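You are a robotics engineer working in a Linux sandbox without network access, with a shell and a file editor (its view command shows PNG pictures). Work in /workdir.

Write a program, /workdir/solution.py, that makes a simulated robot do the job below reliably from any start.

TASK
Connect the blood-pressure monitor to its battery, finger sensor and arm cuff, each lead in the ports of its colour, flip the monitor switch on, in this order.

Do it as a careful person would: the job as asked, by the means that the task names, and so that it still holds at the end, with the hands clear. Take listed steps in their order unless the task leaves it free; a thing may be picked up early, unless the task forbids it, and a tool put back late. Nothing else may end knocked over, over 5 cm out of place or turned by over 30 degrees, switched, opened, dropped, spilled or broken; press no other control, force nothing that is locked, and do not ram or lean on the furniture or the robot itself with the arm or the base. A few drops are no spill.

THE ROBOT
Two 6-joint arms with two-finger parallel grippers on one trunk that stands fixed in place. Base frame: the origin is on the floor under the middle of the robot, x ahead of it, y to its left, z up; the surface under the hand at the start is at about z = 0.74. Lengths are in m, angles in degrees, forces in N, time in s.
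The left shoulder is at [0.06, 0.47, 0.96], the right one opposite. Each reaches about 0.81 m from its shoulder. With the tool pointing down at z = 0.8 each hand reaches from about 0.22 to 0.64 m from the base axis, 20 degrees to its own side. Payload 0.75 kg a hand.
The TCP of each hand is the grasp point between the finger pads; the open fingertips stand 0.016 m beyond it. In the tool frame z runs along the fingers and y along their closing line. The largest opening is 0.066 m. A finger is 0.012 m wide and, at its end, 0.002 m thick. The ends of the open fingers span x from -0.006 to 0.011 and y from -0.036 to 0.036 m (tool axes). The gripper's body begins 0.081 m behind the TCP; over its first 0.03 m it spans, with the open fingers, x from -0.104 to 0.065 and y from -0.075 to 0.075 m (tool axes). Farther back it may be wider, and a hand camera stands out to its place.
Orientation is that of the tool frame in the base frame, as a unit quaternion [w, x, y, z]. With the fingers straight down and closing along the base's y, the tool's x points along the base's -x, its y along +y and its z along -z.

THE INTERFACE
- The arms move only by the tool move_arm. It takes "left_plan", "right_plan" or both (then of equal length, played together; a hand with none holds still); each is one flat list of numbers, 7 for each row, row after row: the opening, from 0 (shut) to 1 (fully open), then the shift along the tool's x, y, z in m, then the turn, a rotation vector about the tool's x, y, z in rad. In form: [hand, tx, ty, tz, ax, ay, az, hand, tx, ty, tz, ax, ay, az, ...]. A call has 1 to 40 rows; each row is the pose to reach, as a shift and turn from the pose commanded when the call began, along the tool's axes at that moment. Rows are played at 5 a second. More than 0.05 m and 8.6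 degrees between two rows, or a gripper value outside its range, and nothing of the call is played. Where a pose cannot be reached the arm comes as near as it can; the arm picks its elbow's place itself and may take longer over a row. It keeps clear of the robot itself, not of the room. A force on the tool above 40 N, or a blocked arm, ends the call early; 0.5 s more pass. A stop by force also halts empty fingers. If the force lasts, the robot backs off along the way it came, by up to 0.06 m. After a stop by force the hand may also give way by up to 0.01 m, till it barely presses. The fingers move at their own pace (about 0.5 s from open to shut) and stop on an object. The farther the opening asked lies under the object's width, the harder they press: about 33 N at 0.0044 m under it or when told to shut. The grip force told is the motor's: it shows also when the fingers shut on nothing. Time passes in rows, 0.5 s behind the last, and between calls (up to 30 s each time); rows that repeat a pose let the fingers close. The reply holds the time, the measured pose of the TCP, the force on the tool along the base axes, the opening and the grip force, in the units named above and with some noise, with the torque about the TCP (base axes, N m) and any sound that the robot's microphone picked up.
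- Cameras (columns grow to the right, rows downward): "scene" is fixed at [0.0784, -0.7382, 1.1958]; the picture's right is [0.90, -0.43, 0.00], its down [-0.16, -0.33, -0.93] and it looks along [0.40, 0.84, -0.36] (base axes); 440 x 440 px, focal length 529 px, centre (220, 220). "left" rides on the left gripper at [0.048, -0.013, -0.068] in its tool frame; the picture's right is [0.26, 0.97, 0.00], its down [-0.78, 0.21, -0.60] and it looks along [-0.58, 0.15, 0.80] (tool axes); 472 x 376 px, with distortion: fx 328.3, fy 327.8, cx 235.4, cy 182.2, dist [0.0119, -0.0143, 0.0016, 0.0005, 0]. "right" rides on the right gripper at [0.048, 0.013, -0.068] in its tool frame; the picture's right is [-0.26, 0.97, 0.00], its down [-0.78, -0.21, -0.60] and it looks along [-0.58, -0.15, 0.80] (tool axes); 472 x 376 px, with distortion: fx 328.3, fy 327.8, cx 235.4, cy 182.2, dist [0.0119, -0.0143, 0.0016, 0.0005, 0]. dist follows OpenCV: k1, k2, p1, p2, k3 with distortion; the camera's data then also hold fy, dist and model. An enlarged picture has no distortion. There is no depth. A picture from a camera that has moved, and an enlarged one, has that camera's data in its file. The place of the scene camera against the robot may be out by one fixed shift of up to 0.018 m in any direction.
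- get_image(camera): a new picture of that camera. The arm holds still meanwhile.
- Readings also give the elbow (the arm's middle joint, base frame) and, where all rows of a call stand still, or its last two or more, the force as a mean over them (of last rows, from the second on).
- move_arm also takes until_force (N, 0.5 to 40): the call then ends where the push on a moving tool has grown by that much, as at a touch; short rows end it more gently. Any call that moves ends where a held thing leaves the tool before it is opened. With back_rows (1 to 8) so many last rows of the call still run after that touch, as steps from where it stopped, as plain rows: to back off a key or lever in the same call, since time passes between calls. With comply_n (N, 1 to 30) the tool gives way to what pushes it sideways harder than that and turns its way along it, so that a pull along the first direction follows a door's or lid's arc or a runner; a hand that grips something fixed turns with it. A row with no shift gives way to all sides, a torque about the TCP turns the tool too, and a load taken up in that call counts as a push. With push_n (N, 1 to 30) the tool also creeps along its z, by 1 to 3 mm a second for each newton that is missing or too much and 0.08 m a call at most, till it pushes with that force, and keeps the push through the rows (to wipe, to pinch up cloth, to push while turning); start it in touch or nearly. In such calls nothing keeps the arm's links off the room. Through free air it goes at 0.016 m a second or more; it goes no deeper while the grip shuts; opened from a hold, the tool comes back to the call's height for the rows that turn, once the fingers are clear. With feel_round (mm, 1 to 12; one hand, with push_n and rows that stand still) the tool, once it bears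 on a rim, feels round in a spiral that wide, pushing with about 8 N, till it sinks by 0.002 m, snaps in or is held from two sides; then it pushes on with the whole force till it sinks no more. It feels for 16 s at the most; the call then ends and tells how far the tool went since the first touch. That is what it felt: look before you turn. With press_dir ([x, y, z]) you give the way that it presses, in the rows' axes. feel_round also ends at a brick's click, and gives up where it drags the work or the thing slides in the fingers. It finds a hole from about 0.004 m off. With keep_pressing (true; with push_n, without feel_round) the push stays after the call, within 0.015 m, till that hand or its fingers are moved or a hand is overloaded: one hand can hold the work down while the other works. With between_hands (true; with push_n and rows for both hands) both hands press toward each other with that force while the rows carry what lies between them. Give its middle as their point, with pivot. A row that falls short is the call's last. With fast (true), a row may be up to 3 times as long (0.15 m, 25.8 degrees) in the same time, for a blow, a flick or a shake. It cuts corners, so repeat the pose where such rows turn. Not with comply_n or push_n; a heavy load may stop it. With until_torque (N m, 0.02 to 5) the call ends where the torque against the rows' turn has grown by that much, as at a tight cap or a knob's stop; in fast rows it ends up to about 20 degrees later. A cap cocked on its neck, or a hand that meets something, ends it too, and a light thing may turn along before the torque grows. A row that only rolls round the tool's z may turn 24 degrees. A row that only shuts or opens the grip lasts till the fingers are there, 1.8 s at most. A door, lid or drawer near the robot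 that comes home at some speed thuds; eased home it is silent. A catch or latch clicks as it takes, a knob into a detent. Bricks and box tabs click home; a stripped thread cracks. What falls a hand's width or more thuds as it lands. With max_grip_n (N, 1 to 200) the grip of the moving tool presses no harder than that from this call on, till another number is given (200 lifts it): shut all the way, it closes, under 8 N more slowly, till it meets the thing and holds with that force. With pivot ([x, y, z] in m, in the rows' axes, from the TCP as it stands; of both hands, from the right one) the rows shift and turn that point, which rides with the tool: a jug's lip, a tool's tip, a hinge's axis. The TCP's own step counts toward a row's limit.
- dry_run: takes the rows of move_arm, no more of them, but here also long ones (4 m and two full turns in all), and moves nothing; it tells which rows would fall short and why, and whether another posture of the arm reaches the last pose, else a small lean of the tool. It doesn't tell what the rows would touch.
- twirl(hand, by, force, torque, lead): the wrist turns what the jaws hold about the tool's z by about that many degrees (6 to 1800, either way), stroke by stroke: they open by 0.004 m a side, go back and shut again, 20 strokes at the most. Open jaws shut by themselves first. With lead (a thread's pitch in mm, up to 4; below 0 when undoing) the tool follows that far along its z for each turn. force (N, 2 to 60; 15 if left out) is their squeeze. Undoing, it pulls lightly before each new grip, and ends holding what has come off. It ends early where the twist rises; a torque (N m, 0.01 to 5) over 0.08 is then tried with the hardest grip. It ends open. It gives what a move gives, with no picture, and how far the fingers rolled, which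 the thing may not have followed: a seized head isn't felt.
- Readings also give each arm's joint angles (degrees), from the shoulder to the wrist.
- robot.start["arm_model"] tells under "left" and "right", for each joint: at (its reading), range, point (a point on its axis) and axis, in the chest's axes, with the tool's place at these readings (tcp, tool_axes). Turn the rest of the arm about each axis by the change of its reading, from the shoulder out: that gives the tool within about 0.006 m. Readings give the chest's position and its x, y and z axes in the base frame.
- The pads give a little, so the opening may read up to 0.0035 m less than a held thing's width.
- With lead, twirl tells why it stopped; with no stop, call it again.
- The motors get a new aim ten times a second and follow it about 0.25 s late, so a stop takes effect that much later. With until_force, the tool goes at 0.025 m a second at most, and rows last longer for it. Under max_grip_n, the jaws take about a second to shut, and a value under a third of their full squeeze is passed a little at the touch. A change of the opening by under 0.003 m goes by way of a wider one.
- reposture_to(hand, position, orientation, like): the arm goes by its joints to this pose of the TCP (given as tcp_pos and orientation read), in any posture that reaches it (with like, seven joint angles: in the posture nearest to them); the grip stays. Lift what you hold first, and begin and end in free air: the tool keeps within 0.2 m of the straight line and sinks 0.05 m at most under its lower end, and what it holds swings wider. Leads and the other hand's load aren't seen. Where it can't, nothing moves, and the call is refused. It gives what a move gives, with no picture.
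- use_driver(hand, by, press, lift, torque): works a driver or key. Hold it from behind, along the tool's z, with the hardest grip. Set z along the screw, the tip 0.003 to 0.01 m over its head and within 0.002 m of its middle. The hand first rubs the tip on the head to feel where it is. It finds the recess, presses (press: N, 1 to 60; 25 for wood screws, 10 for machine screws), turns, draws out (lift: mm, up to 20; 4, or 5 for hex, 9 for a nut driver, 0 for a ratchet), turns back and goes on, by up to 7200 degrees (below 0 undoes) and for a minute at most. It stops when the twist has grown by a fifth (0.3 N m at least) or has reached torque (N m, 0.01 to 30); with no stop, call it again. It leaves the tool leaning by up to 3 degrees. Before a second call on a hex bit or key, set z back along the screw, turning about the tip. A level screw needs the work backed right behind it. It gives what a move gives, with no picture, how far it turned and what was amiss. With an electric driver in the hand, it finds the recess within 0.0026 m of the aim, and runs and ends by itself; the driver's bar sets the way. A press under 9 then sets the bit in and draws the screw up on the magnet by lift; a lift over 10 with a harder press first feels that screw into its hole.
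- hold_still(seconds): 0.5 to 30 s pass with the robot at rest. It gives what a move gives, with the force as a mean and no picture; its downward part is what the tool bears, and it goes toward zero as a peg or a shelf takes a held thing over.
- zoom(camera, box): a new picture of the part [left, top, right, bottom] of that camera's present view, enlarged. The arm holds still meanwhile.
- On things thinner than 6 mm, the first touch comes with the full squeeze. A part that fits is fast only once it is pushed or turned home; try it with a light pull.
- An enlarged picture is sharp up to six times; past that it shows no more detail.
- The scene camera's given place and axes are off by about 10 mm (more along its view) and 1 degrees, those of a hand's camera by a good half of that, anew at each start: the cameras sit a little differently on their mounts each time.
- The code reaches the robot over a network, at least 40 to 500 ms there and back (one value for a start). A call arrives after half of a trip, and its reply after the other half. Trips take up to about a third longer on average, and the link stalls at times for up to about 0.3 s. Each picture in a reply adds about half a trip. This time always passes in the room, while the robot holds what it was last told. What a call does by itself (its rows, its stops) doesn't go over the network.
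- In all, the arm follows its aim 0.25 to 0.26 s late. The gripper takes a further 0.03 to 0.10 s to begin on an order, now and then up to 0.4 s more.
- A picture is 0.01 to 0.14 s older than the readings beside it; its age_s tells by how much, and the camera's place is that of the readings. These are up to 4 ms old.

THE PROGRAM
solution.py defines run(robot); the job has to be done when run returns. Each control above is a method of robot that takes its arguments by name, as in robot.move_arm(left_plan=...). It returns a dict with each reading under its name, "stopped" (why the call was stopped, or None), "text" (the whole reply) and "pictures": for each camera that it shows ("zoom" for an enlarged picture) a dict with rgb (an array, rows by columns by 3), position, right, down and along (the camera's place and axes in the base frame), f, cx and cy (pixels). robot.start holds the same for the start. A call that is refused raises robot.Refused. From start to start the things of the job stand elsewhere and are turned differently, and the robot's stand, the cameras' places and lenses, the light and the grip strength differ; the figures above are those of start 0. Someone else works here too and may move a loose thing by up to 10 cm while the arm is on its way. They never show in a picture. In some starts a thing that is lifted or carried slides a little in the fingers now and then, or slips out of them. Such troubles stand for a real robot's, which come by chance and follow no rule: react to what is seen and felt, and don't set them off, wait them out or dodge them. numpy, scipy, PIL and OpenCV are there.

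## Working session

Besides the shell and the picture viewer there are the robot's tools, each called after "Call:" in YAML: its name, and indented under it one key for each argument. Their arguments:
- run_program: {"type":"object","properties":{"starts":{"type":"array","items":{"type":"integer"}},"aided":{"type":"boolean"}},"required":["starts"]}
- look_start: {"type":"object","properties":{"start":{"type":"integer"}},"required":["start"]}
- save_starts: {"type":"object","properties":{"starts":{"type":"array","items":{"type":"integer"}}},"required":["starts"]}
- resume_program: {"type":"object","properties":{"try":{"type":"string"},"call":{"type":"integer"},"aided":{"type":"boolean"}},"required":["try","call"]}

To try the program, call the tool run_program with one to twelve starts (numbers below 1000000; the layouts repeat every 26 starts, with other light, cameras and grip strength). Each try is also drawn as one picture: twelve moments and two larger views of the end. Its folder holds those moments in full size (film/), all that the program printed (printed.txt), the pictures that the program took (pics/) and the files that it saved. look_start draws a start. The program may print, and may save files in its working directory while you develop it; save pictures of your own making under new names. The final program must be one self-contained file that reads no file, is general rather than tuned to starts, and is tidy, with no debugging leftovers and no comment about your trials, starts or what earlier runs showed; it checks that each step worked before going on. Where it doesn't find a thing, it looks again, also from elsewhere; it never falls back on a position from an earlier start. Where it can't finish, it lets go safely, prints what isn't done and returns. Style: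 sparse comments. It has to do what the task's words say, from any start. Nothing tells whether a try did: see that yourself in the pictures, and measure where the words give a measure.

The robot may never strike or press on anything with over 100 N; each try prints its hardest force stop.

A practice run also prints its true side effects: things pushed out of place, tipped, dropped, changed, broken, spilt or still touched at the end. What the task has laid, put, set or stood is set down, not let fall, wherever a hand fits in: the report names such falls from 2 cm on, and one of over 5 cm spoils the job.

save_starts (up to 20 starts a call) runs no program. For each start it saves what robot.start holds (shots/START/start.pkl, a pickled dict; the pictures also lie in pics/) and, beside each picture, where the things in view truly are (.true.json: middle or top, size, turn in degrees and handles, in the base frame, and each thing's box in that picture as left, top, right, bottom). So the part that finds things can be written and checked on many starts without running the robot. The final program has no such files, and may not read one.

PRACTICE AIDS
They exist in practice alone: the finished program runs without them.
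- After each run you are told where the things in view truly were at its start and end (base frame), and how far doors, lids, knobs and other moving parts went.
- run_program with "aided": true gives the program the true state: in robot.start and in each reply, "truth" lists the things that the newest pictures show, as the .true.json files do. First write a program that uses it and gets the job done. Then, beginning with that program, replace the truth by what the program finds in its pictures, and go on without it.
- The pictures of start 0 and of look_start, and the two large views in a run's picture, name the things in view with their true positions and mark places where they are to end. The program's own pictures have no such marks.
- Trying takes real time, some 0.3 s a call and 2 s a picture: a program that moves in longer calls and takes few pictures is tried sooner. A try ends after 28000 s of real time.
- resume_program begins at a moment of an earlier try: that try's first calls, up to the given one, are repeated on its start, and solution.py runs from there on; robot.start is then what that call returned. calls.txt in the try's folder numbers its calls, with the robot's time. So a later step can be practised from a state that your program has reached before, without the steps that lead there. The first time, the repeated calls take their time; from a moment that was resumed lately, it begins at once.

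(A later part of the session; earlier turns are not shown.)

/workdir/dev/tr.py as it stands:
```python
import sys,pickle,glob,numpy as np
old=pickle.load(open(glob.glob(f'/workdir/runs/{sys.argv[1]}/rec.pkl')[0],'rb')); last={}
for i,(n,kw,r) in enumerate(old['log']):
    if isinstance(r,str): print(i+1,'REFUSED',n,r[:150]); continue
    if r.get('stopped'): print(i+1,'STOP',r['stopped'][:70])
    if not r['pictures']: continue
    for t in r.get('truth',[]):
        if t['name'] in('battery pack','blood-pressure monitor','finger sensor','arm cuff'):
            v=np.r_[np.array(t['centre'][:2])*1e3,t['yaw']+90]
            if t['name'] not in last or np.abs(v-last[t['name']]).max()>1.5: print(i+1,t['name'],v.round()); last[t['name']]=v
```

Call:
run_program:
  starts: [5,14,0,23,2,9]
  aided: true

```text
start 5: the program ran to its end; ended at 651 s after 498 calls; force stops 0; side effects: none; picture: runs/029_start5/film.png
truly, at the start (base frame, m): orange lead middle [0.318, 0.064, 0.744]; orange plug middle [0.454, 0.022, 0.747], turned -119.0 degrees; orange plug middle [0.425, -0.031, 0.747], turned -119.0 degrees; black lead middle [0.296, 0.157, 0.744]; black plug middle [0.417, 0.211, 0.747], turned -78.0 degrees; black plug middle [0.429, 0.154, 0.747], turned -81.0 degrees; blue lead middle [0.298, -0.148, 0.743]; blue plug middle [0.431, -0.169, 0.746], turned -112.0 degrees; blue plug middle [0.408, -0.225, 0.746], turned -112.0 degrees; monitor switch middle [0.57, -0.014, 0.915], turned to -10.0 degrees (shut -10.0, open 10.0); blood-pressure monitor middle [0.6, 0.07, 0.843], turned -90.0 degrees; battery pack middle [0.577, 0.277, 0.808], turned -86.0 degrees; finger sensor middle [0.554, -0.131, 0.798], turned -95.0 degrees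; arm cuff middle [0.584, -0.28, 0.854], turned -88.0 degrees; float dome middle [0.425, 0.46, 0.757], turned 90.0 degrees
truly, at the end (base frame, m): orange lead middle [0.416, -0.089, 0.771]; orange plug middle [0.53, 0.07, 0.785], turned -90.0 degrees; orange plug middle [0.514, -0.282, 0.785], turned -88.0 degrees; black lead middle [0.406, 0.146, 0.762]; black plug middle [0.497, 0.271, 0.784], turned -85.0 degrees; black plug middle [0.52, 0.144, 0.785], turned -88.0 degrees; blue lead middle [0.37, -0.052, 0.762]; blue plug middle [0.523, -0.005, 0.785], turned -90.0 degrees; blue plug middle [0.477, -0.124, 0.785], turned -95.0 degrees; monitor switch middle [0.57, -0.016, 0.915], turned to 10.0 degrees (shut -10.0, open 10.0); arm cuff middle [0.584, -0.28, 0.854], turned -88.0 degrees; finger sensor middle [0.554, -0.131, 0.798], turned -95.0 degrees; battery pack middle [0.577, 0.277, 0.808], turned -86.0 degrees; blood-pressure monitor middle [0.6, 0.07, 0.843], turned -90.0 degrees
truly, parts that move: monitor switch turns from -10 (shut) to 10 (open) degrees: -10 at the start, -10 to 10 on the way, 10 at the end
280 FAILED blue plug slid in the fingers
497 taken ALL

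start 14: the program ran to its end; ended at 635 s after 505 calls; force stops 0; side effects: none; picture: runs/029_start14/film.png
truly, at the start (base frame, m): orange lead middle [0.314, -0.052, 0.743]; orange plug middle [0.413, 0.05, 0.747], turned -56.0 degrees; orange plug middle [0.446, 0.001, 0.747], turned -56.0 degrees; black lead middle [0.344, 0.137, 0.743]; black plug middle [0.449, 0.217, 0.747], turned -65.0 degrees; black plug middle [0.474, 0.163, 0.747], turned -65.0 degrees; blue lead middle [0.291, -0.291, 0.743]; blue plug middle [0.413, -0.235, 0.746], turned -78.0 degrees; blue plug middle [0.426, -0.293, 0.746], turned -78.0 degrees; monitor switch middle [0.564, -0.003, 0.915], turned to -10.0 degrees (shut -10.0, open 10.0); arm cuff middle [0.567, -0.27, 0.854], turned -97.0 degrees; blood-pressure monitor middle [0.589, 0.083, 0.843], turned -87.0 degrees; finger sensor middle [0.59, -0.101, 0.798], turned -92.0 degrees
truly, at the end (base frame, m): orange lead middle [0.394, -0.084, 0.76]; orange plug middle [0.521, 0.079, 0.785], turned -86.0 degrees; orange plug middle [0.498, -0.262, 0.785], turned -97.0 degrees; black lead middle [0.378, 0.196, 0.759]; black plug middle [0.503, 0.278, 0.784], turned -78.0 degrees; black plug middle [0.506, 0.153, 0.785], turned -87.0 degrees; blue lead middle [0.385, -0.056, 0.76]; blue plug middle [0.517, 0.004, 0.785], turned -87.0 degrees; blue plug middle [0.513, -0.099, 0.785], turned -92.0 degrees; monitor switch middle [0.564, -0.004, 0.915], turned to 10.0 degrees (shut -10.0, open 10.0); arm cuff middle [0.567, -0.27, 0.854], turned -97.0 degrees; battery pack middle [0.582, 0.292, 0.808], turned -80.0 degrees; blood-pressure monitor middle [0.59, 0.083, 0.843], turned -87.0 degrees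; finger sensor middle [0.59, -0.101, 0.798], turned -92.0 degrees; filter cover middle [0.52, 0.48, 0.752], turned 90.0 degrees
truly, parts that move: monitor switch turns from -10 (shut) to 10 (open) degrees: -10 at the start, -10 to 10 on the way, 10 at the end
504 taken ALL

start 0: the program ran to its end; ended at 853 s after 627 calls; force stops 0; side effects: none; picture: runs/029_start0/film.png
truly, at the start (base frame, m): orange lead middle [0.326, 0.118, 0.748]; orange plug middle [0.47, 0.099, 0.747], turned -110.0 degrees; orange plug middle [0.449, 0.042, 0.747], turned -110.0 degrees; black lead middle [0.262, 0.1, 0.743]; black plug middle [0.348, 0.201, 0.747], turned -54.0 degrees; black plug middle [0.384, 0.152, 0.747], turned -54.0 degrees; blue lead middle [0.319, -0.26, 0.743]; blue plug middle [0.448, -0.22, 0.746], turned -85.0 degrees; blue plug middle [0.453, -0.28, 0.746], turned -85.0 degrees; monitor switch middle [0.57, -0.014, 0.915], turned to -10.0 degrees (shut -10.0, open 10.0); finger sensor middle [0.555, -0.122, 0.798], turned -105.0 degrees; blood-pressure monitor middle [0.6, 0.07, 0.843], turned -90.0 degrees; arm cuff middle [0.593, -0.279, 0.854], turned -91.0 degrees; battery pack middle [0.571, 0.289, 0.808], turned -79.0 degrees
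truly, at the end (base frame, m): orange lead middle [0.413, -0.104, 0.776]; orange plug middle [0.531, 0.07, 0.785], turned -90.0 degrees; orange plug middle [0.524, -0.278, 0.785], turned -91.0 degrees; black lead middle [0.381, 0.184, 0.759]; black plug middle [0.521, 0.145, 0.785], turned -90.0 degrees; blue lead middle [0.376, -0.118, 0.766]; blue plug middle [0.522, -0.005, 0.785], turned -90.0 degrees; blue plug middle [0.474, -0.155, 0.785], turned -78.0 degrees; monitor switch middle [0.57, -0.016, 0.915], turned to 10.0 degrees (shut -10.0, open 10.0); finger sensor middle [0.55, -0.139, 0.798], turned -78.0 degrees; arm cuff middle [0.594, -0.279, 0.854], turned -91.0 degrees; battery pack middle [0.571, 0.289, 0.808], turned -79.0 degrees; float dome middle [0.425, 0.46, 0.757], turned 90.0 degrees; control knob middle [0.335, 0.515, 0.749], turned 90.0 degrees; blood-pressure monitor middle [0.6, 0.07, 0.843], turned -90.0 degrees; water float middle [0.425, 0.53, 0.752], turned -90.0 degrees
truly, parts that move: monitor switch turns from -10 (shut) to 10 (open) degrees: -10 at the start, -10 to 10 on the way, 10 at the end
461 MISS orange
470 FAILED orange plug not clear in the fingers
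503 FAILED orange plug not clear in the fingers
539 FAILED orange plug not clear in the fingers
626 taken ALL

start 23: the program ran to its end; ended at 661 s after 488 calls; force stops 0; side effects: none; picture: runs/029_start23/film.png
truly, at the start (base frame, m): orange lead middle [0.307, -0.055, 0.743]; orange plug middle [0.449, -0.046, 0.747], turned -99.0 degrees; orange plug middle [0.44, -0.105, 0.747], turned -99.0 degrees; black lead middle [0.269, 0.185, 0.743]; black plug middle [0.399, 0.205, 0.747], turned -94.0 degrees; black plug middle [0.395, 0.145, 0.747], turned -94.0 degrees; blue lead middle [0.277, -0.247, 0.743]; blue plug middle [0.379, -0.159, 0.746], turned -62.0 degrees; blue plug middle [0.407, -0.212, 0.746], turned -62.0 degrees; monitor switch middle [0.544, -0.011, 0.915], turned to -10.0 degrees (shut -10.0, open 10.0); arm cuff middle [0.583, -0.277, 0.854], turned -89.0 degrees; finger sensor middle [0.589, -0.117, 0.798], turned -95.0 degrees; blood-pressure monitor middle [0.576, 0.073, 0.843], turned -92.0 degrees
truly, at the end (base frame, m): orange lead middle [0.4, -0.101, 0.761]; orange plug middle [0.507, 0.075, 0.785], turned -91.0 degrees; orange plug middle [0.514, -0.278, 0.785], turned -89.0 degrees; black lead middle [0.376, 0.209, 0.76]; black plug middle [0.509, 0.28, 0.785], turned -85.0 degrees; black plug middle [0.499, 0.15, 0.785], turned -92.0 degrees; blue lead middle [0.375, -0.063, 0.76]; blue plug middle [0.496, 0.0, 0.785], turned -91.0 degrees; blue plug middle [0.513, -0.11, 0.785], turned -96.0 degrees; monitor switch middle [0.544, -0.012, 0.915], turned to 10.0 degrees (shut -10.0, open 10.0); arm cuff middle [0.583, -0.277, 0.854], turned -89.0 degrees; float dome middle [0.425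, 0.46, 0.757], turned 90.0 degrees; battery pack middle [0.588, 0.287, 0.808], turned -86.0 degrees; blood-pressure monitor middle [0.576, 0.073, 0.843], turned -92.0 degrees; finger sensor middle [0.589, -0.117, 0.798], turned -95.0 degrees; water float middle [0.425, 0.53, 0.752], turned -90.0 degrees
truly, parts that move: monitor switch turns from -10 (shut) to 10 (open) degrees: -10 at the start, -10 to 10 on the way, 10 at the end
487 taken ALL

start 2: the program ran to its end; ended at 975 s after 684 calls; force stops 2, the hardest at 40 N; side effects: none; picture: runs/029_start2/film.png
truly, at the start (base frame, m): orange lead middle [0.299, 0.127, 0.744]; orange plug middle [0.438, 0.095, 0.747], turned -114.0 degrees; orange plug middle [0.414, 0.04, 0.747], turned -116.0 degrees; black lead middle [0.326, 0.233, 0.744]; black plug middle [0.46, 0.226, 0.747], turned -103.0 degrees; black plug middle [0.44, 0.169, 0.747], turned -109.0 degrees; blue lead middle [0.28, -0.209, 0.743]; blue plug middle [0.376, -0.115, 0.746], turned -59.0 degrees; blue plug middle [0.407, -0.167, 0.746], turned -59.0 degrees; monitor switch middle [0.556, -0.02, 0.915], turned to -10.0 degrees (shut -10.0, open 10.0); finger sensor middle [0.546, -0.134, 0.798], turned -91.0 degrees; arm cuff middle [0.568, -0.283, 0.854], turned -95.0 degrees; blood-pressure monitor middle [0.585, 0.065, 0.843], turned -89.0 degrees
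truly, at the end (base frame, m): orange lead middle [0.377, 0.004, 0.752]; orange plug middle [0.516, 0.064, 0.785], turned -89.0 degrees; orange plug middle [0.514, -0.062, 0.748], turned -91.0 degrees; black lead middle [0.383, 0.164, 0.76]; black plug middle [0.501, 0.265, 0.784], turned -78.0 degrees; black plug middle [0.504, 0.138, 0.785], turned -88.0 degrees; blue lead middle [0.394, -0.017, 0.763]; blue plug middle [0.509, -0.011, 0.785], turned -89.0 degrees; blue plug middle [0.521, -0.07, 0.785], turned -142.0 degrees; monitor switch middle [0.556, -0.02, 0.915], turned to -10.0 degrees (shut -10.0, open 10.0); arm cuff middle [0.551, -0.289, 0.854], turned -95.0 degrees; battery pack middle [0.58, 0.28, 0.808], turned -80.0 degrees; finger sensor middle [0.567, -0.133, 0.798], turned -144.0 degrees; control knob middle [0.335, 0.515, 0.749], turned 90.0 degrees; blood-pressure monitor middle [0.585, 0.065, 0.843], turned -89.0 degrees; control knob middle [0.335, 0.59, 0.749], turned 90.0 degrees
truly, parts that move: monitor switch turns from -10 (shut) to 10 (open) degrees: -10 at the start, -10 to -10 on the way, -10 at the end
Not done: orange lead to the arm cuff, monitor switch (the orange lead would not go in)
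553 MISS orange
556 MISS orange
565 FAILED orange port lost from sight
595 FAILED orange plug not clear
599 CROSSED [5.5 8.3 0. ]
640 FAILED orange pose out of reach
646 FAILED orange pose out of reach
652 FAILED orange pose out of reach
658 FAILED orange pose out of reach
664 FAILED orange pose out of reach
670 FAILED orange pose out of reach
676 FAILED orange pose out of reach
682 FAILED orange pose out of reach

start 9: the program ran to its end; ended at 671 s after 485 calls; force stops 0; side effects: none; picture: runs/029_start9/film.png
truly, at the start (base frame, m): orange lead middle [0.283, 0.099, 0.744]; orange plug middle [0.419, 0.052, 0.748], turned -122.0 degrees; orange plug middle [0.386, 0.001, 0.747], turned -121.0 degrees; black lead middle [0.294, 0.13, 0.744]; black plug middle [0.409, 0.19, 0.747], turned -78.0 degrees; black plug middle [0.429, 0.133, 0.747], turned -74.0 degrees; blue lead middle [0.321, -0.278, 0.743]; blue plug middle [0.435, -0.207, 0.746], turned -71.0 degrees; blue plug middle [0.455, -0.263, 0.746], turned -71.0 degrees; monitor switch middle [0.558, -0.019, 0.915], turned to -10.0 degrees (shut -10.0, open 10.0); blood-pressure monitor middle [0.583, 0.067, 0.843], turned -86.0 degrees; finger sensor middle [0.527, -0.122, 0.798], turned -86.0 degrees; arm cuff middle [0.575, -0.28, 0.854], turned -97.0 degrees
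truly, at the end (base frame, m): orange lead middle [0.402, -0.078, 0.769]; orange plug middle [0.515, 0.062, 0.785], turned -86.0 degrees; orange plug middle [0.508, -0.27, 0.785], turned -99.0 degrees; black lead middle [0.402, 0.156, 0.76]; black plug middle [0.52, 0.28, 0.784], turned -89.0 degrees; black plug middle [0.499, 0.136, 0.784], turned -84.0 degrees; blue lead middle [0.354, -0.063, 0.759]; blue plug middle [0.512, -0.013, 0.785], turned -86.0 degrees; blue plug middle [0.451, -0.126, 0.785], turned -87.0 degrees; monitor switch middle [0.56, -0.02, 0.915], turned to 10.0 degrees (shut -10.0, open 10.0); finger sensor middle [0.528, -0.121, 0.798], turned -86.0 degrees; arm cuff middle [0.577, -0.28, 0.854], turned -98.0 degrees; float dome middle [0.425, 0.46, 0.757], turned 90.0 degrees; control knob middle [0.335, 0.515, 0.749], turned 90.0 degrees; battery pack middle [0.6, 0.28, 0.808], turned -90.0 degrees; blood-pressure monitor middle [0.584, 0.067, 0.843], turned -86.0 degrees
truly, parts that move: monitor switch turns from -10 (shut) to 10 (open) degrees: -10 at the start, -10 to 10 on the way, 10 at the end
484 taken ALL
```

```bash
cd /workdir/dev; for s in 0 2; do python3 tr.py 029_start$s; awk '$1>=400' ../runs/029_start$s/notes.txt | grep -v -E "  push|track" | cut -c1-130 | head -$((70+s*10)); done
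```

```text
3 arm cuff [ 593. -279.   -1.]
3 battery pack [571. 289.  11.]
3 finger sensor [ 555. -122.  -15.]
3 blood-pressure monitor [600.  70.   0.]
461 finger sensor [ 550. -139.   12.]
400 held [  4.9   0.2 -10.8] 44.2 49 0.0 13.8
400   feed -8.8 [-0.   0.8  0.9] 0.0 [-8.6  9.8  5.3]
401   feed -7.0 [-0.   0.7  0.2] 0.0 [-10.9  13.2   5.2]
402   feed -5.1 [-0.  -0.7 -0. ] 0.0 [-10.4  13.1   5.2]
404 held [  4.8   0.1 -10.8] 44.2 49 0.0 13.8
404   feed -4.1 [-0.  -0.9  0.1] 0.0 [-10.   14.1   4.8]
405   feed -3.7 [ 0.  -1.2 -0.8] 0.5 [-9.1 13.1  5. ]
406   feed -2.2 [ 0.   0.6 -0.8] 0.0 [-5.3  7.   3.7]
408 held [  4.7   0.1 -10.8] 44.3 49 0.0 13.8
408   feed -1.0 [-0.  -0.2  0.7] 0.0 [ 0.2 -2.1  2.8]
409   feed -0.7 [-0.  -0.1  0.7] 0.5 [-2.5 -0.8  3.4]
410   feed -0.1 [-0.   0.8  0.6] 0.6 [-5.7  6.4  3.6]
411   feed 0.3 [ 0.   0.6 -0.5] 1.0 [-10.8  12.6   6.3]
412   feed 0.8 [ 0.   0.6 -0.5] 1.1 [-11.2  13.    5.9]
413   feed 1.6 [ 0.   0.2 -0.5] 0.9 [-10.8  13.4   6.4]
414   feed 2.2 [ 0.   0.2 -0.1] 1.0 [-10.1  12.3   4.3]
415   feed 2.8 [-0.  -0.4  0.3] 1.1 [-10.9  15.8   4.9]
416   feed 4.5 [-0.  -0.2  0.3] 0.0 [-11.8  16.4   4.9]
431 == orange
436 loose orange -0.05 ([393, -50, 747], -41)
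436 cover 0.0
441 port [ 526.6 -290.9  787.4] [57.3 -1.5  0.6] 1.0
444 port [ 526.2 -291.6  786.2] [57.3 -1.4  0.4] 1.0
446 plugs ([400, -82, 741], -44)
447 plug [-16.6 -20.4 106.8] [-38.5 -16.8  39. ] 69 [ -5.3 -20.9   3.3]
450 plug [12.8  1.9 31.1] [-39.6   0.1  41.4] 63 [ -9.5 -21.4   6. ]
454 plug [ 4.   1.2 11.9] [-40.6  -0.2  40.4] 65 [-11.4 -22.3   7.2]
454 lying [ 4.   0.  11.9] 44.9 0
457 held [  5.3  -0.  -10.8] 43.2 53 0.0 13.3
461 held [  5.4   0.  -10.8] 43.0 36 0.35 13.4
461 MISS orange
470 FAILED orange plug not clear in the fingers
470 == orange
474 loose orange -0.05 ([394, -54, 747], -35)
474 cover 0.01
479 port [ 526.2 -291.5  786.2] [57.3 -1.4  0.5] 1.0
481 plugs ([407, -88, 742], -35)
483 plugs ([401, -85, 742], -38)
484 plug [-3.2  2.6 87.3] [-39.6  -2.8  41.4] 46 [ -7.6 -21.    4.6]
487 plug [10.1  2.3 28.6] [-39.4   0.   41.6] 58 [ -8.3 -18.8   5.9]
491 plug [ 5.7  3.5 10.3] [-41.    0.3  40. ] 55 [ -5.7 -15.7   7.6]
494 plug [ 4.5  0.4 11.5] [-41.1  -0.   39.9] 58 [-10.  -18.5   8.1]
494 lying [ 4.5  0.  11.5] 44.1 0
497 held [  4.5  -0.1 -11.2] 46.8 41 0.22 13.7
503 FAILED orange plug not clear in the fingers
503 == orange
507 loose orange -0.05 ([396, -53, 747], -34)
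507 cover 0.01
512 port [ 526.2 -291.6  786.2] [57.3 -1.4  0.5] 1.0
514 plugs ([409, -87, 742], -34)
516 plugs ([404, -85, 742], -37)
517 plug [-1.9  4.9 87.8] [-39.5  -2.3  41.4] 47 [ -6.7 -19.9   3.9]
520 plug [ 8.5  2.1 30.7] [-39.8  -0.2  41.2] 60 [ -7.3 -17.5   6.4]
524 plug [ 2.5  2.1 13.5] [-40.9   1.1  40.1] 56 [-11.2 -21.7  10.8]
527 plug [ 2.6  0.3 13.3] [-41.    1.4  40. ] 57 [-13.1 -14.9  10.3]
530 plug [ 3.   0.1 12.9] [-41.    1.5  40. ] 57 [-6.1  7.2  9.5]
530 lying [ 3.   0.  12.9] 44.2 0
533 held [  5.5  -0.1 -10.7] 43.7 45 0.24 13.8
539 FAILED orange plug not clear in the fingers
539 == orange
543 loose orange -0.05 ([402, -57, 747], -36)
543 cover 0.0
548 port [ 526.  -291.5  786.2] [57.3 -1.3  0.4] 1.0
550 plugs ([412, -89, 741], -38)
551 plug [-22.8 -20.6 104.8] [-38.1 -17.1  39.3] 52 [ -4.5 -17.7   4.6]
554 plug [11.5  2.8 29.9] [-39.4  -0.4  41.6] 56 [ -9.6 -18.4   6.5]
558 plug [6.6 0.6 9.4] [-40.4  -1.   40.6] 63 [12.4 17.4 -1.6]
561 plug [ 4.3  0.7 11.4] [-40.3  -1.4  40.7] 64 [ -8.9 -10.1   4.7]
561 lying [ 4.3  0.  11.4] 45.3 0
564 held [  0.1   0.1 -10.1] 45.0 52 0.0 13.7
3 arm cuff [ 568. -283.   -5.]
3 finger sensor [ 546. -134.   -1.]
3 battery pack [580. 280.  10.]
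3 blood-pressure monitor [585.  65.   1.]
542 arm cuff [ 585. -285.   -5.]
556 arm cuff [ 552. -288.   -4.]
591 finger sensor [ 545. -131.   -7.]
595 finger sensor [ 570. -128.  -28.]
615 finger sensor [ 572. -132.  -36.]
616 STOP stopped in row 8 (right hand): the force on the tool passed its limit 
619 finger sensor [ 572. -136.  -47.]
620 STOP stopped in row 2 (right hand): the force on the tool passed its limit 
638 finger sensor [ 567. -133.  -54.]
402 loose orange -0.0 ([476, 50, 747], -22) ([438, -82, 747], -49)
402 cover 0.0
407 port [526.6  66.6 775.1] [57.2  3.2 -2.5] 1.0
410 port [527.  68. 774.] [57.1  3.4 -2.4] 1.0
412 plugs ([449, 63, 736], -20)
414 plugs ([453, 65, 732], -19)
415 plug [ -4.4   3.7 107.6] [-36.8   1.   43.9] 66 [  6.5 -11.7  -9.8]
418 plug [ 5.5 -1.7 30.5] [-37.5  -0.3  43.3] 67 [-6.  10.2  7.7]
422 plug [ 3.9 -1.5 11.7] [-40.8   0.1  40.2] 62 [ 1.2 -2.5 -0.6]
422 lying [ 3.9 -0.  11.7] 44.6 0
425 held [  5.    0.1 -11. ] 44.3 50 0.0 13.7
427 held [  5.    0.1 -11. ] 44.2 50 0.0 13.7
429 held [  5.1   0.1 -11. ] 44.3 49 0.0 13.7
429 aim -34.3 [-0.4  5.  -3.6]
431 held [  5.    0.1 -11. ] 44.0 51 0.0 13.7
431 aim -19.2 [-0.1  1.6 -0.1]
431   feed -19.2 [-0.1  1.6 -0.1] 0.0 [-9.2 12.5  5.6]
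432   feed -17.1 [ 0.  -0.6 -0.2] 0.9 [-9.6 13.5  5.7]
433   feed -13.9 [ 0.1 -1.   0.4] 0.6 [-9.5 12.9  4.8]
434   feed -11.4 [-0.   0.5 -0.4] 0.8 [-9.6 13.4  5.7]
436 held [  5.3   0.1 -11. ] 43.9 51 0.0 13.7
436   feed -9.0 [-0.1  1.6 -0.6] 0.7 [-9.9 13.4  5.7]
437   feed -6.0 [-0.  -0.1 -0.8] 0.0 [-8.8 13.1  5.3]
438   feed -5.7 [-0.  -0.2 -0.6] 0.9 [-8.7 13.1  5.6]
440 held [  5.3   0.1 -11. ] 43.9 52 0.0 13.7
440   feed -4.0 [-0.1  0.5 -1.1] 0.2 [-10.   13.2   4.8]
441   feed -3.3 [-0.  -0.1 -0.9] 0.3 [-4.3  6.1  4. ]
442   feed -2.3 [-0.1  0.4 -1. ] 0.0 [-1.3 -0.2  2.8]
443   feed -2.2 [-0.1  0.4 -1.1] 0.7 [-6.9  8.6  2.3]
444   feed -1.5 [-0.1  0.3 -1.1] 0.7 [-8.8 11.6  1.9]
446 held [  5.2   0.1 -11. ] 43.9 53 0.0 13.7
446   feed -0.1 [ 0.1 -0.   1.4] 0.0 [-9.2 13.4  5. ]
447   feed 0.4 [ 0.1 -0.6  1.9] 0.4 [-9.8 11.7  5.2]
448   feed 0.9 [ 0.1 -0.5  1.5] 0.6 [-9.7 12.   4.1]
449   feed 1.4 [0.  0.6 0.9] 0.8 [-9.2 10.5  5.9]
450   feed 2.6 [-0.   0.1 -0. ] 0.3 [-10.1  11.2   6.5]
451   feed 3.9 [-0.   0.1  0.1] 0.0 [-10.7  13.4   5.6]
452   feed 4.7 [-0.   0.1  0.1] 0.0 [-10.3  14.1   5. ]
466 == orange
471 loose orange -0.08 ([438, -76, 747], -42)
471 cover 0.0
476 port [ 501.  -260.1  791.9] [57.2 -0.   2.9] 1.0
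479 port [ 503.7 -259.   795.2] [57.2 -0.1  3.2] 1.0
481 plugs ([423, -70, 760], -35)
482 plug [-1.5  3.9 70.2] [-38.4 -11.7  40.9] 35 [ -6.2 -15.3   3.9]
485 plug [15.2 -3.7 33.5] [-38.6  -4.2  42.1] 34 [ -8.6 -16.5   5.4]
488 plug [ 5.5 -1.2 13.2] [-40.8  -0.9  40.2] 35 [-10.4 -18.    5.7]
491 plug [ 4.5 -0.  12.1] [-40.9  -0.4  40.1] 34 [-1.   2.5  7.1]
491 lying [ 4.5 -0.  12.1] 44.4 0
494 held [ -0.7  -0.2 -11.2] 37.2 53 0.0 14.0
498 held [ -0.6  -0.1 -11. ] 36.8 50 0.0 13.9
500 held [ -0.6  -0.1 -11. ] 36.8 49 0.0 13.9
500 aim -34.2 [-0.   0.9  0.1]
502 held [ -0.6  -0.  -11. ] 36.7 47 0.0 13.9
502 aim -19.8 [-0.   1.9  0.5]
502   feed -19.8 [-0.   1.9  0.5] 0.0 [-8.8 -5.3  5.4]
503   feed -17.5 [ 0.   0.8 -0.3] 0.7 [-6.7 -6.   5.7]
504   feed -14.0 [ 0.  -0.2 -0.8] 0.1 [-7.9 -5.9  6.4]
505   feed -11.9 [ 0.   0.3 -0.2] 0.7 [-6.1 -4.5  5.8]
507 held [ -0.3  -0.  -11. ] 36.6 46 0.0 13.9
507   feed -8.9 [-0.1 -1.   1.3] 0.1 [-9.  -5.1  4.8]
508   feed -7.2 [-0.   0.3  0.1] 0.2 [-6.  -5.1  5. ]
509   feed -6.0 [ 0.   0.9 -0. ] 0.3 [-8.8 -6.   4.8]
511 held [ -0.3  -0.1 -11. ] 36.6 45 0.0 13.9
511   feed -4.1 [-0.   0.8  0.7] 0.0 [-8.8 -5.1  5.2]
512   feed -3.2 [-0.  -0.4  0.4] 0.0 [-8.6 -3.9  6.1]
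513   feed -2.9 [ 0.  -0.2 -0.2] 0.5 [-7.5 -3.5  6.2]
514   feed -1.9 [ 0.   0.4 -0.7] 0.2 [-9.5 -5.5  5.2]
516 held [ -0.2  -0.1 -11. ] 36.6 45 0.0 13.9
516   feed -1.0 [ 0.   0.1 -0.1] 0.1 [-10.1  -5.7   5. ]
517   feed 0.7 [-0.1  1.6  1.3] 0.0 [-3.2 -2.4  4.7]
518   feed 1.5 [ 0.  -0.2 -0.1] 0.1 [-7.  -3.3  4.6]
519   feed 1.7 [ 0.  -0.2 -0.6] 0.6 [-9.1 -4.3  4.9]
520   feed 1.7 [ 0.  -0.1 -0.3] 1.3 [-9.4 -4.5  4.9]
521   feed 3.1 [-0.  -0.2  0.1] 0.6 [-9.1 -5.   5. ]
522   feed 3.4 [-0.  -0.2  0.1] 1.0 [-9.1 -4.9  4.2]
523   feed 3.8 [ 0.   0.  -0.1] 1.2 [-9.2 -5.2  4.8]
524   feed 4.1 [ 0.  -0.1 -0.1] 1.5 [-9.8 -4.   5.6]
542 held [ -0.8  -0.  -10.9] 39.0 49 0.0 13.2
542   straighten -2.2
544 held [ -0.7  -0.  -10.9] 39.0 49 0.0 13.2
544   straighten -0.1
548 held [ -0.7  -0.1 -11. ] 38.2 49 0.0 13.2
548   straighten 0.2
553 MISS orange
556 held [ -0.6  -0.1 -11. ] 40.3 48 0.0 13.2
556 MISS orange
565 FAILED orange port lost from sight
565 == orange
577 orange (0.74, [521, 92, 756]) (0.96, [490, -81, 795]) (0.85, [556, 65, 786]) (0.99, [524, -296, 789])
```

View /workdir/runs/029_start2/film.png

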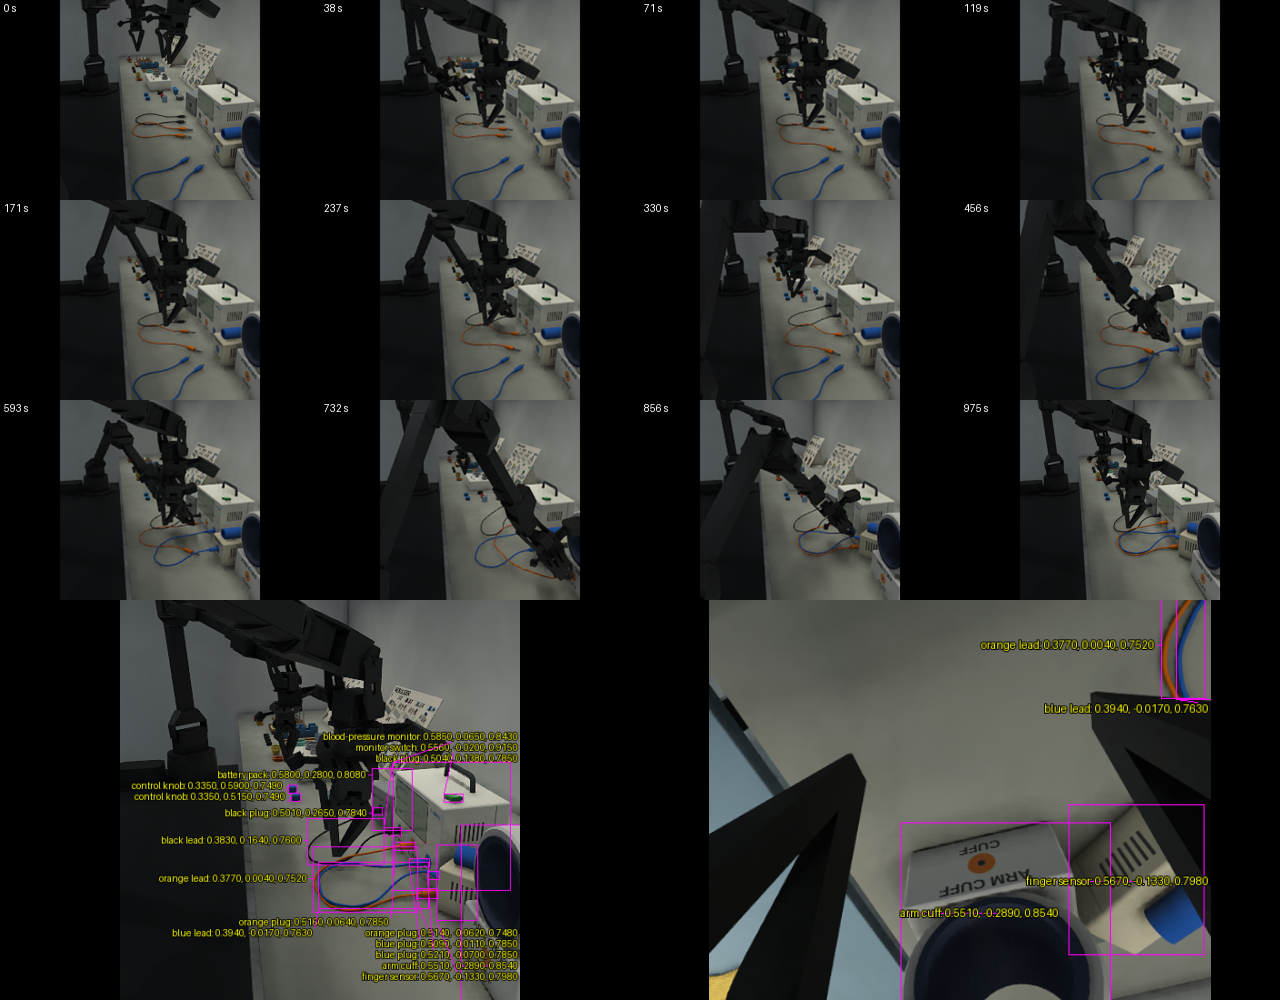

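```bash
cd /workdir; wc -l dev/*.py; cat dev/mk.sh
```

```text
    12 dev/a1.py
    15 dev/a2.py
    15 dev/a3.py
    70 dev/a4.py
    16 dev/a5.py
    80 dev/base.py
    20 dev/cv.py
    28 dev/ds.py
    13 dev/dsl.py
     7 dev/e1.py
    31 dev/f1.py
    10 dev/f2.py
    25 dev/f3.py
    15 dev/f4.py
    12 dev/f5.py
    13 dev/f6.py
    12 dev/f7.py
    12 dev/h1.py
     9 dev/h2.py
    21 dev/h3.py
    25 dev/h4.py
    28 dev/h5.py
    17 dev/h6.py
    35 dev/ins.py
    10 dev/j1.py
     8 dev/k1.py
    27 dev/k2.py
    17 dev/k3.py
     5 dev/lastpics.py
    17 dev/lay.py
    63 dev/lib_hand.py
   272 dev/lib_motion.py
   266 dev/lib_motion_v4.py
   428 dev/lib_vision.py
   412 dev/lib_vision_v3.py
   665 dev/main.py
   404 dev/main_v2.py
   530 dev/main_v3.py
   594 dev/main_v4.py
    13 dev/mont.py
    73 dev/newfit.py
    11 dev/o1.py
    28 dev/o2.py
     4 dev/o3.py
     7 dev/o4.py
    50 dev/off.py
     8 dev/p1.py
    14 dev/pp.py
    15 dev/q1.py
     7 dev/q2.py
    19 dev/r1.py
    34 dev/r2.py
    14 dev/r3.py
     9 dev/r4.py
    12 dev/r5.py
    63 dev/rec.py
    10 dev/replay.py
    15 dev/s1.py
    37 dev/s2.py
    15 dev/sl.py
     4 dev/sn.py
    16 dev/summ.py
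    30 dev/t1.py
    50 dev/t2.py
    60 dev/t3.py
    60 dev/t4.py
    46 dev/t5.py
     5 dev/t6.py
    17 dev/top.py
    10 dev/tr.py
    10 dev/tx.py
    26 dev/util.py
     3 dev/v1.py
     8 dev/v2.py
     6 dev/v3.py
     8 dev/v4.py
    22 dev/x1.py
  5098 total
cd /workdir; cat dev/lib_motion.py dev/lib_vision.py dev/lib_hand.py "$@" > solution.py; python3 -m py_compile solution.py
```

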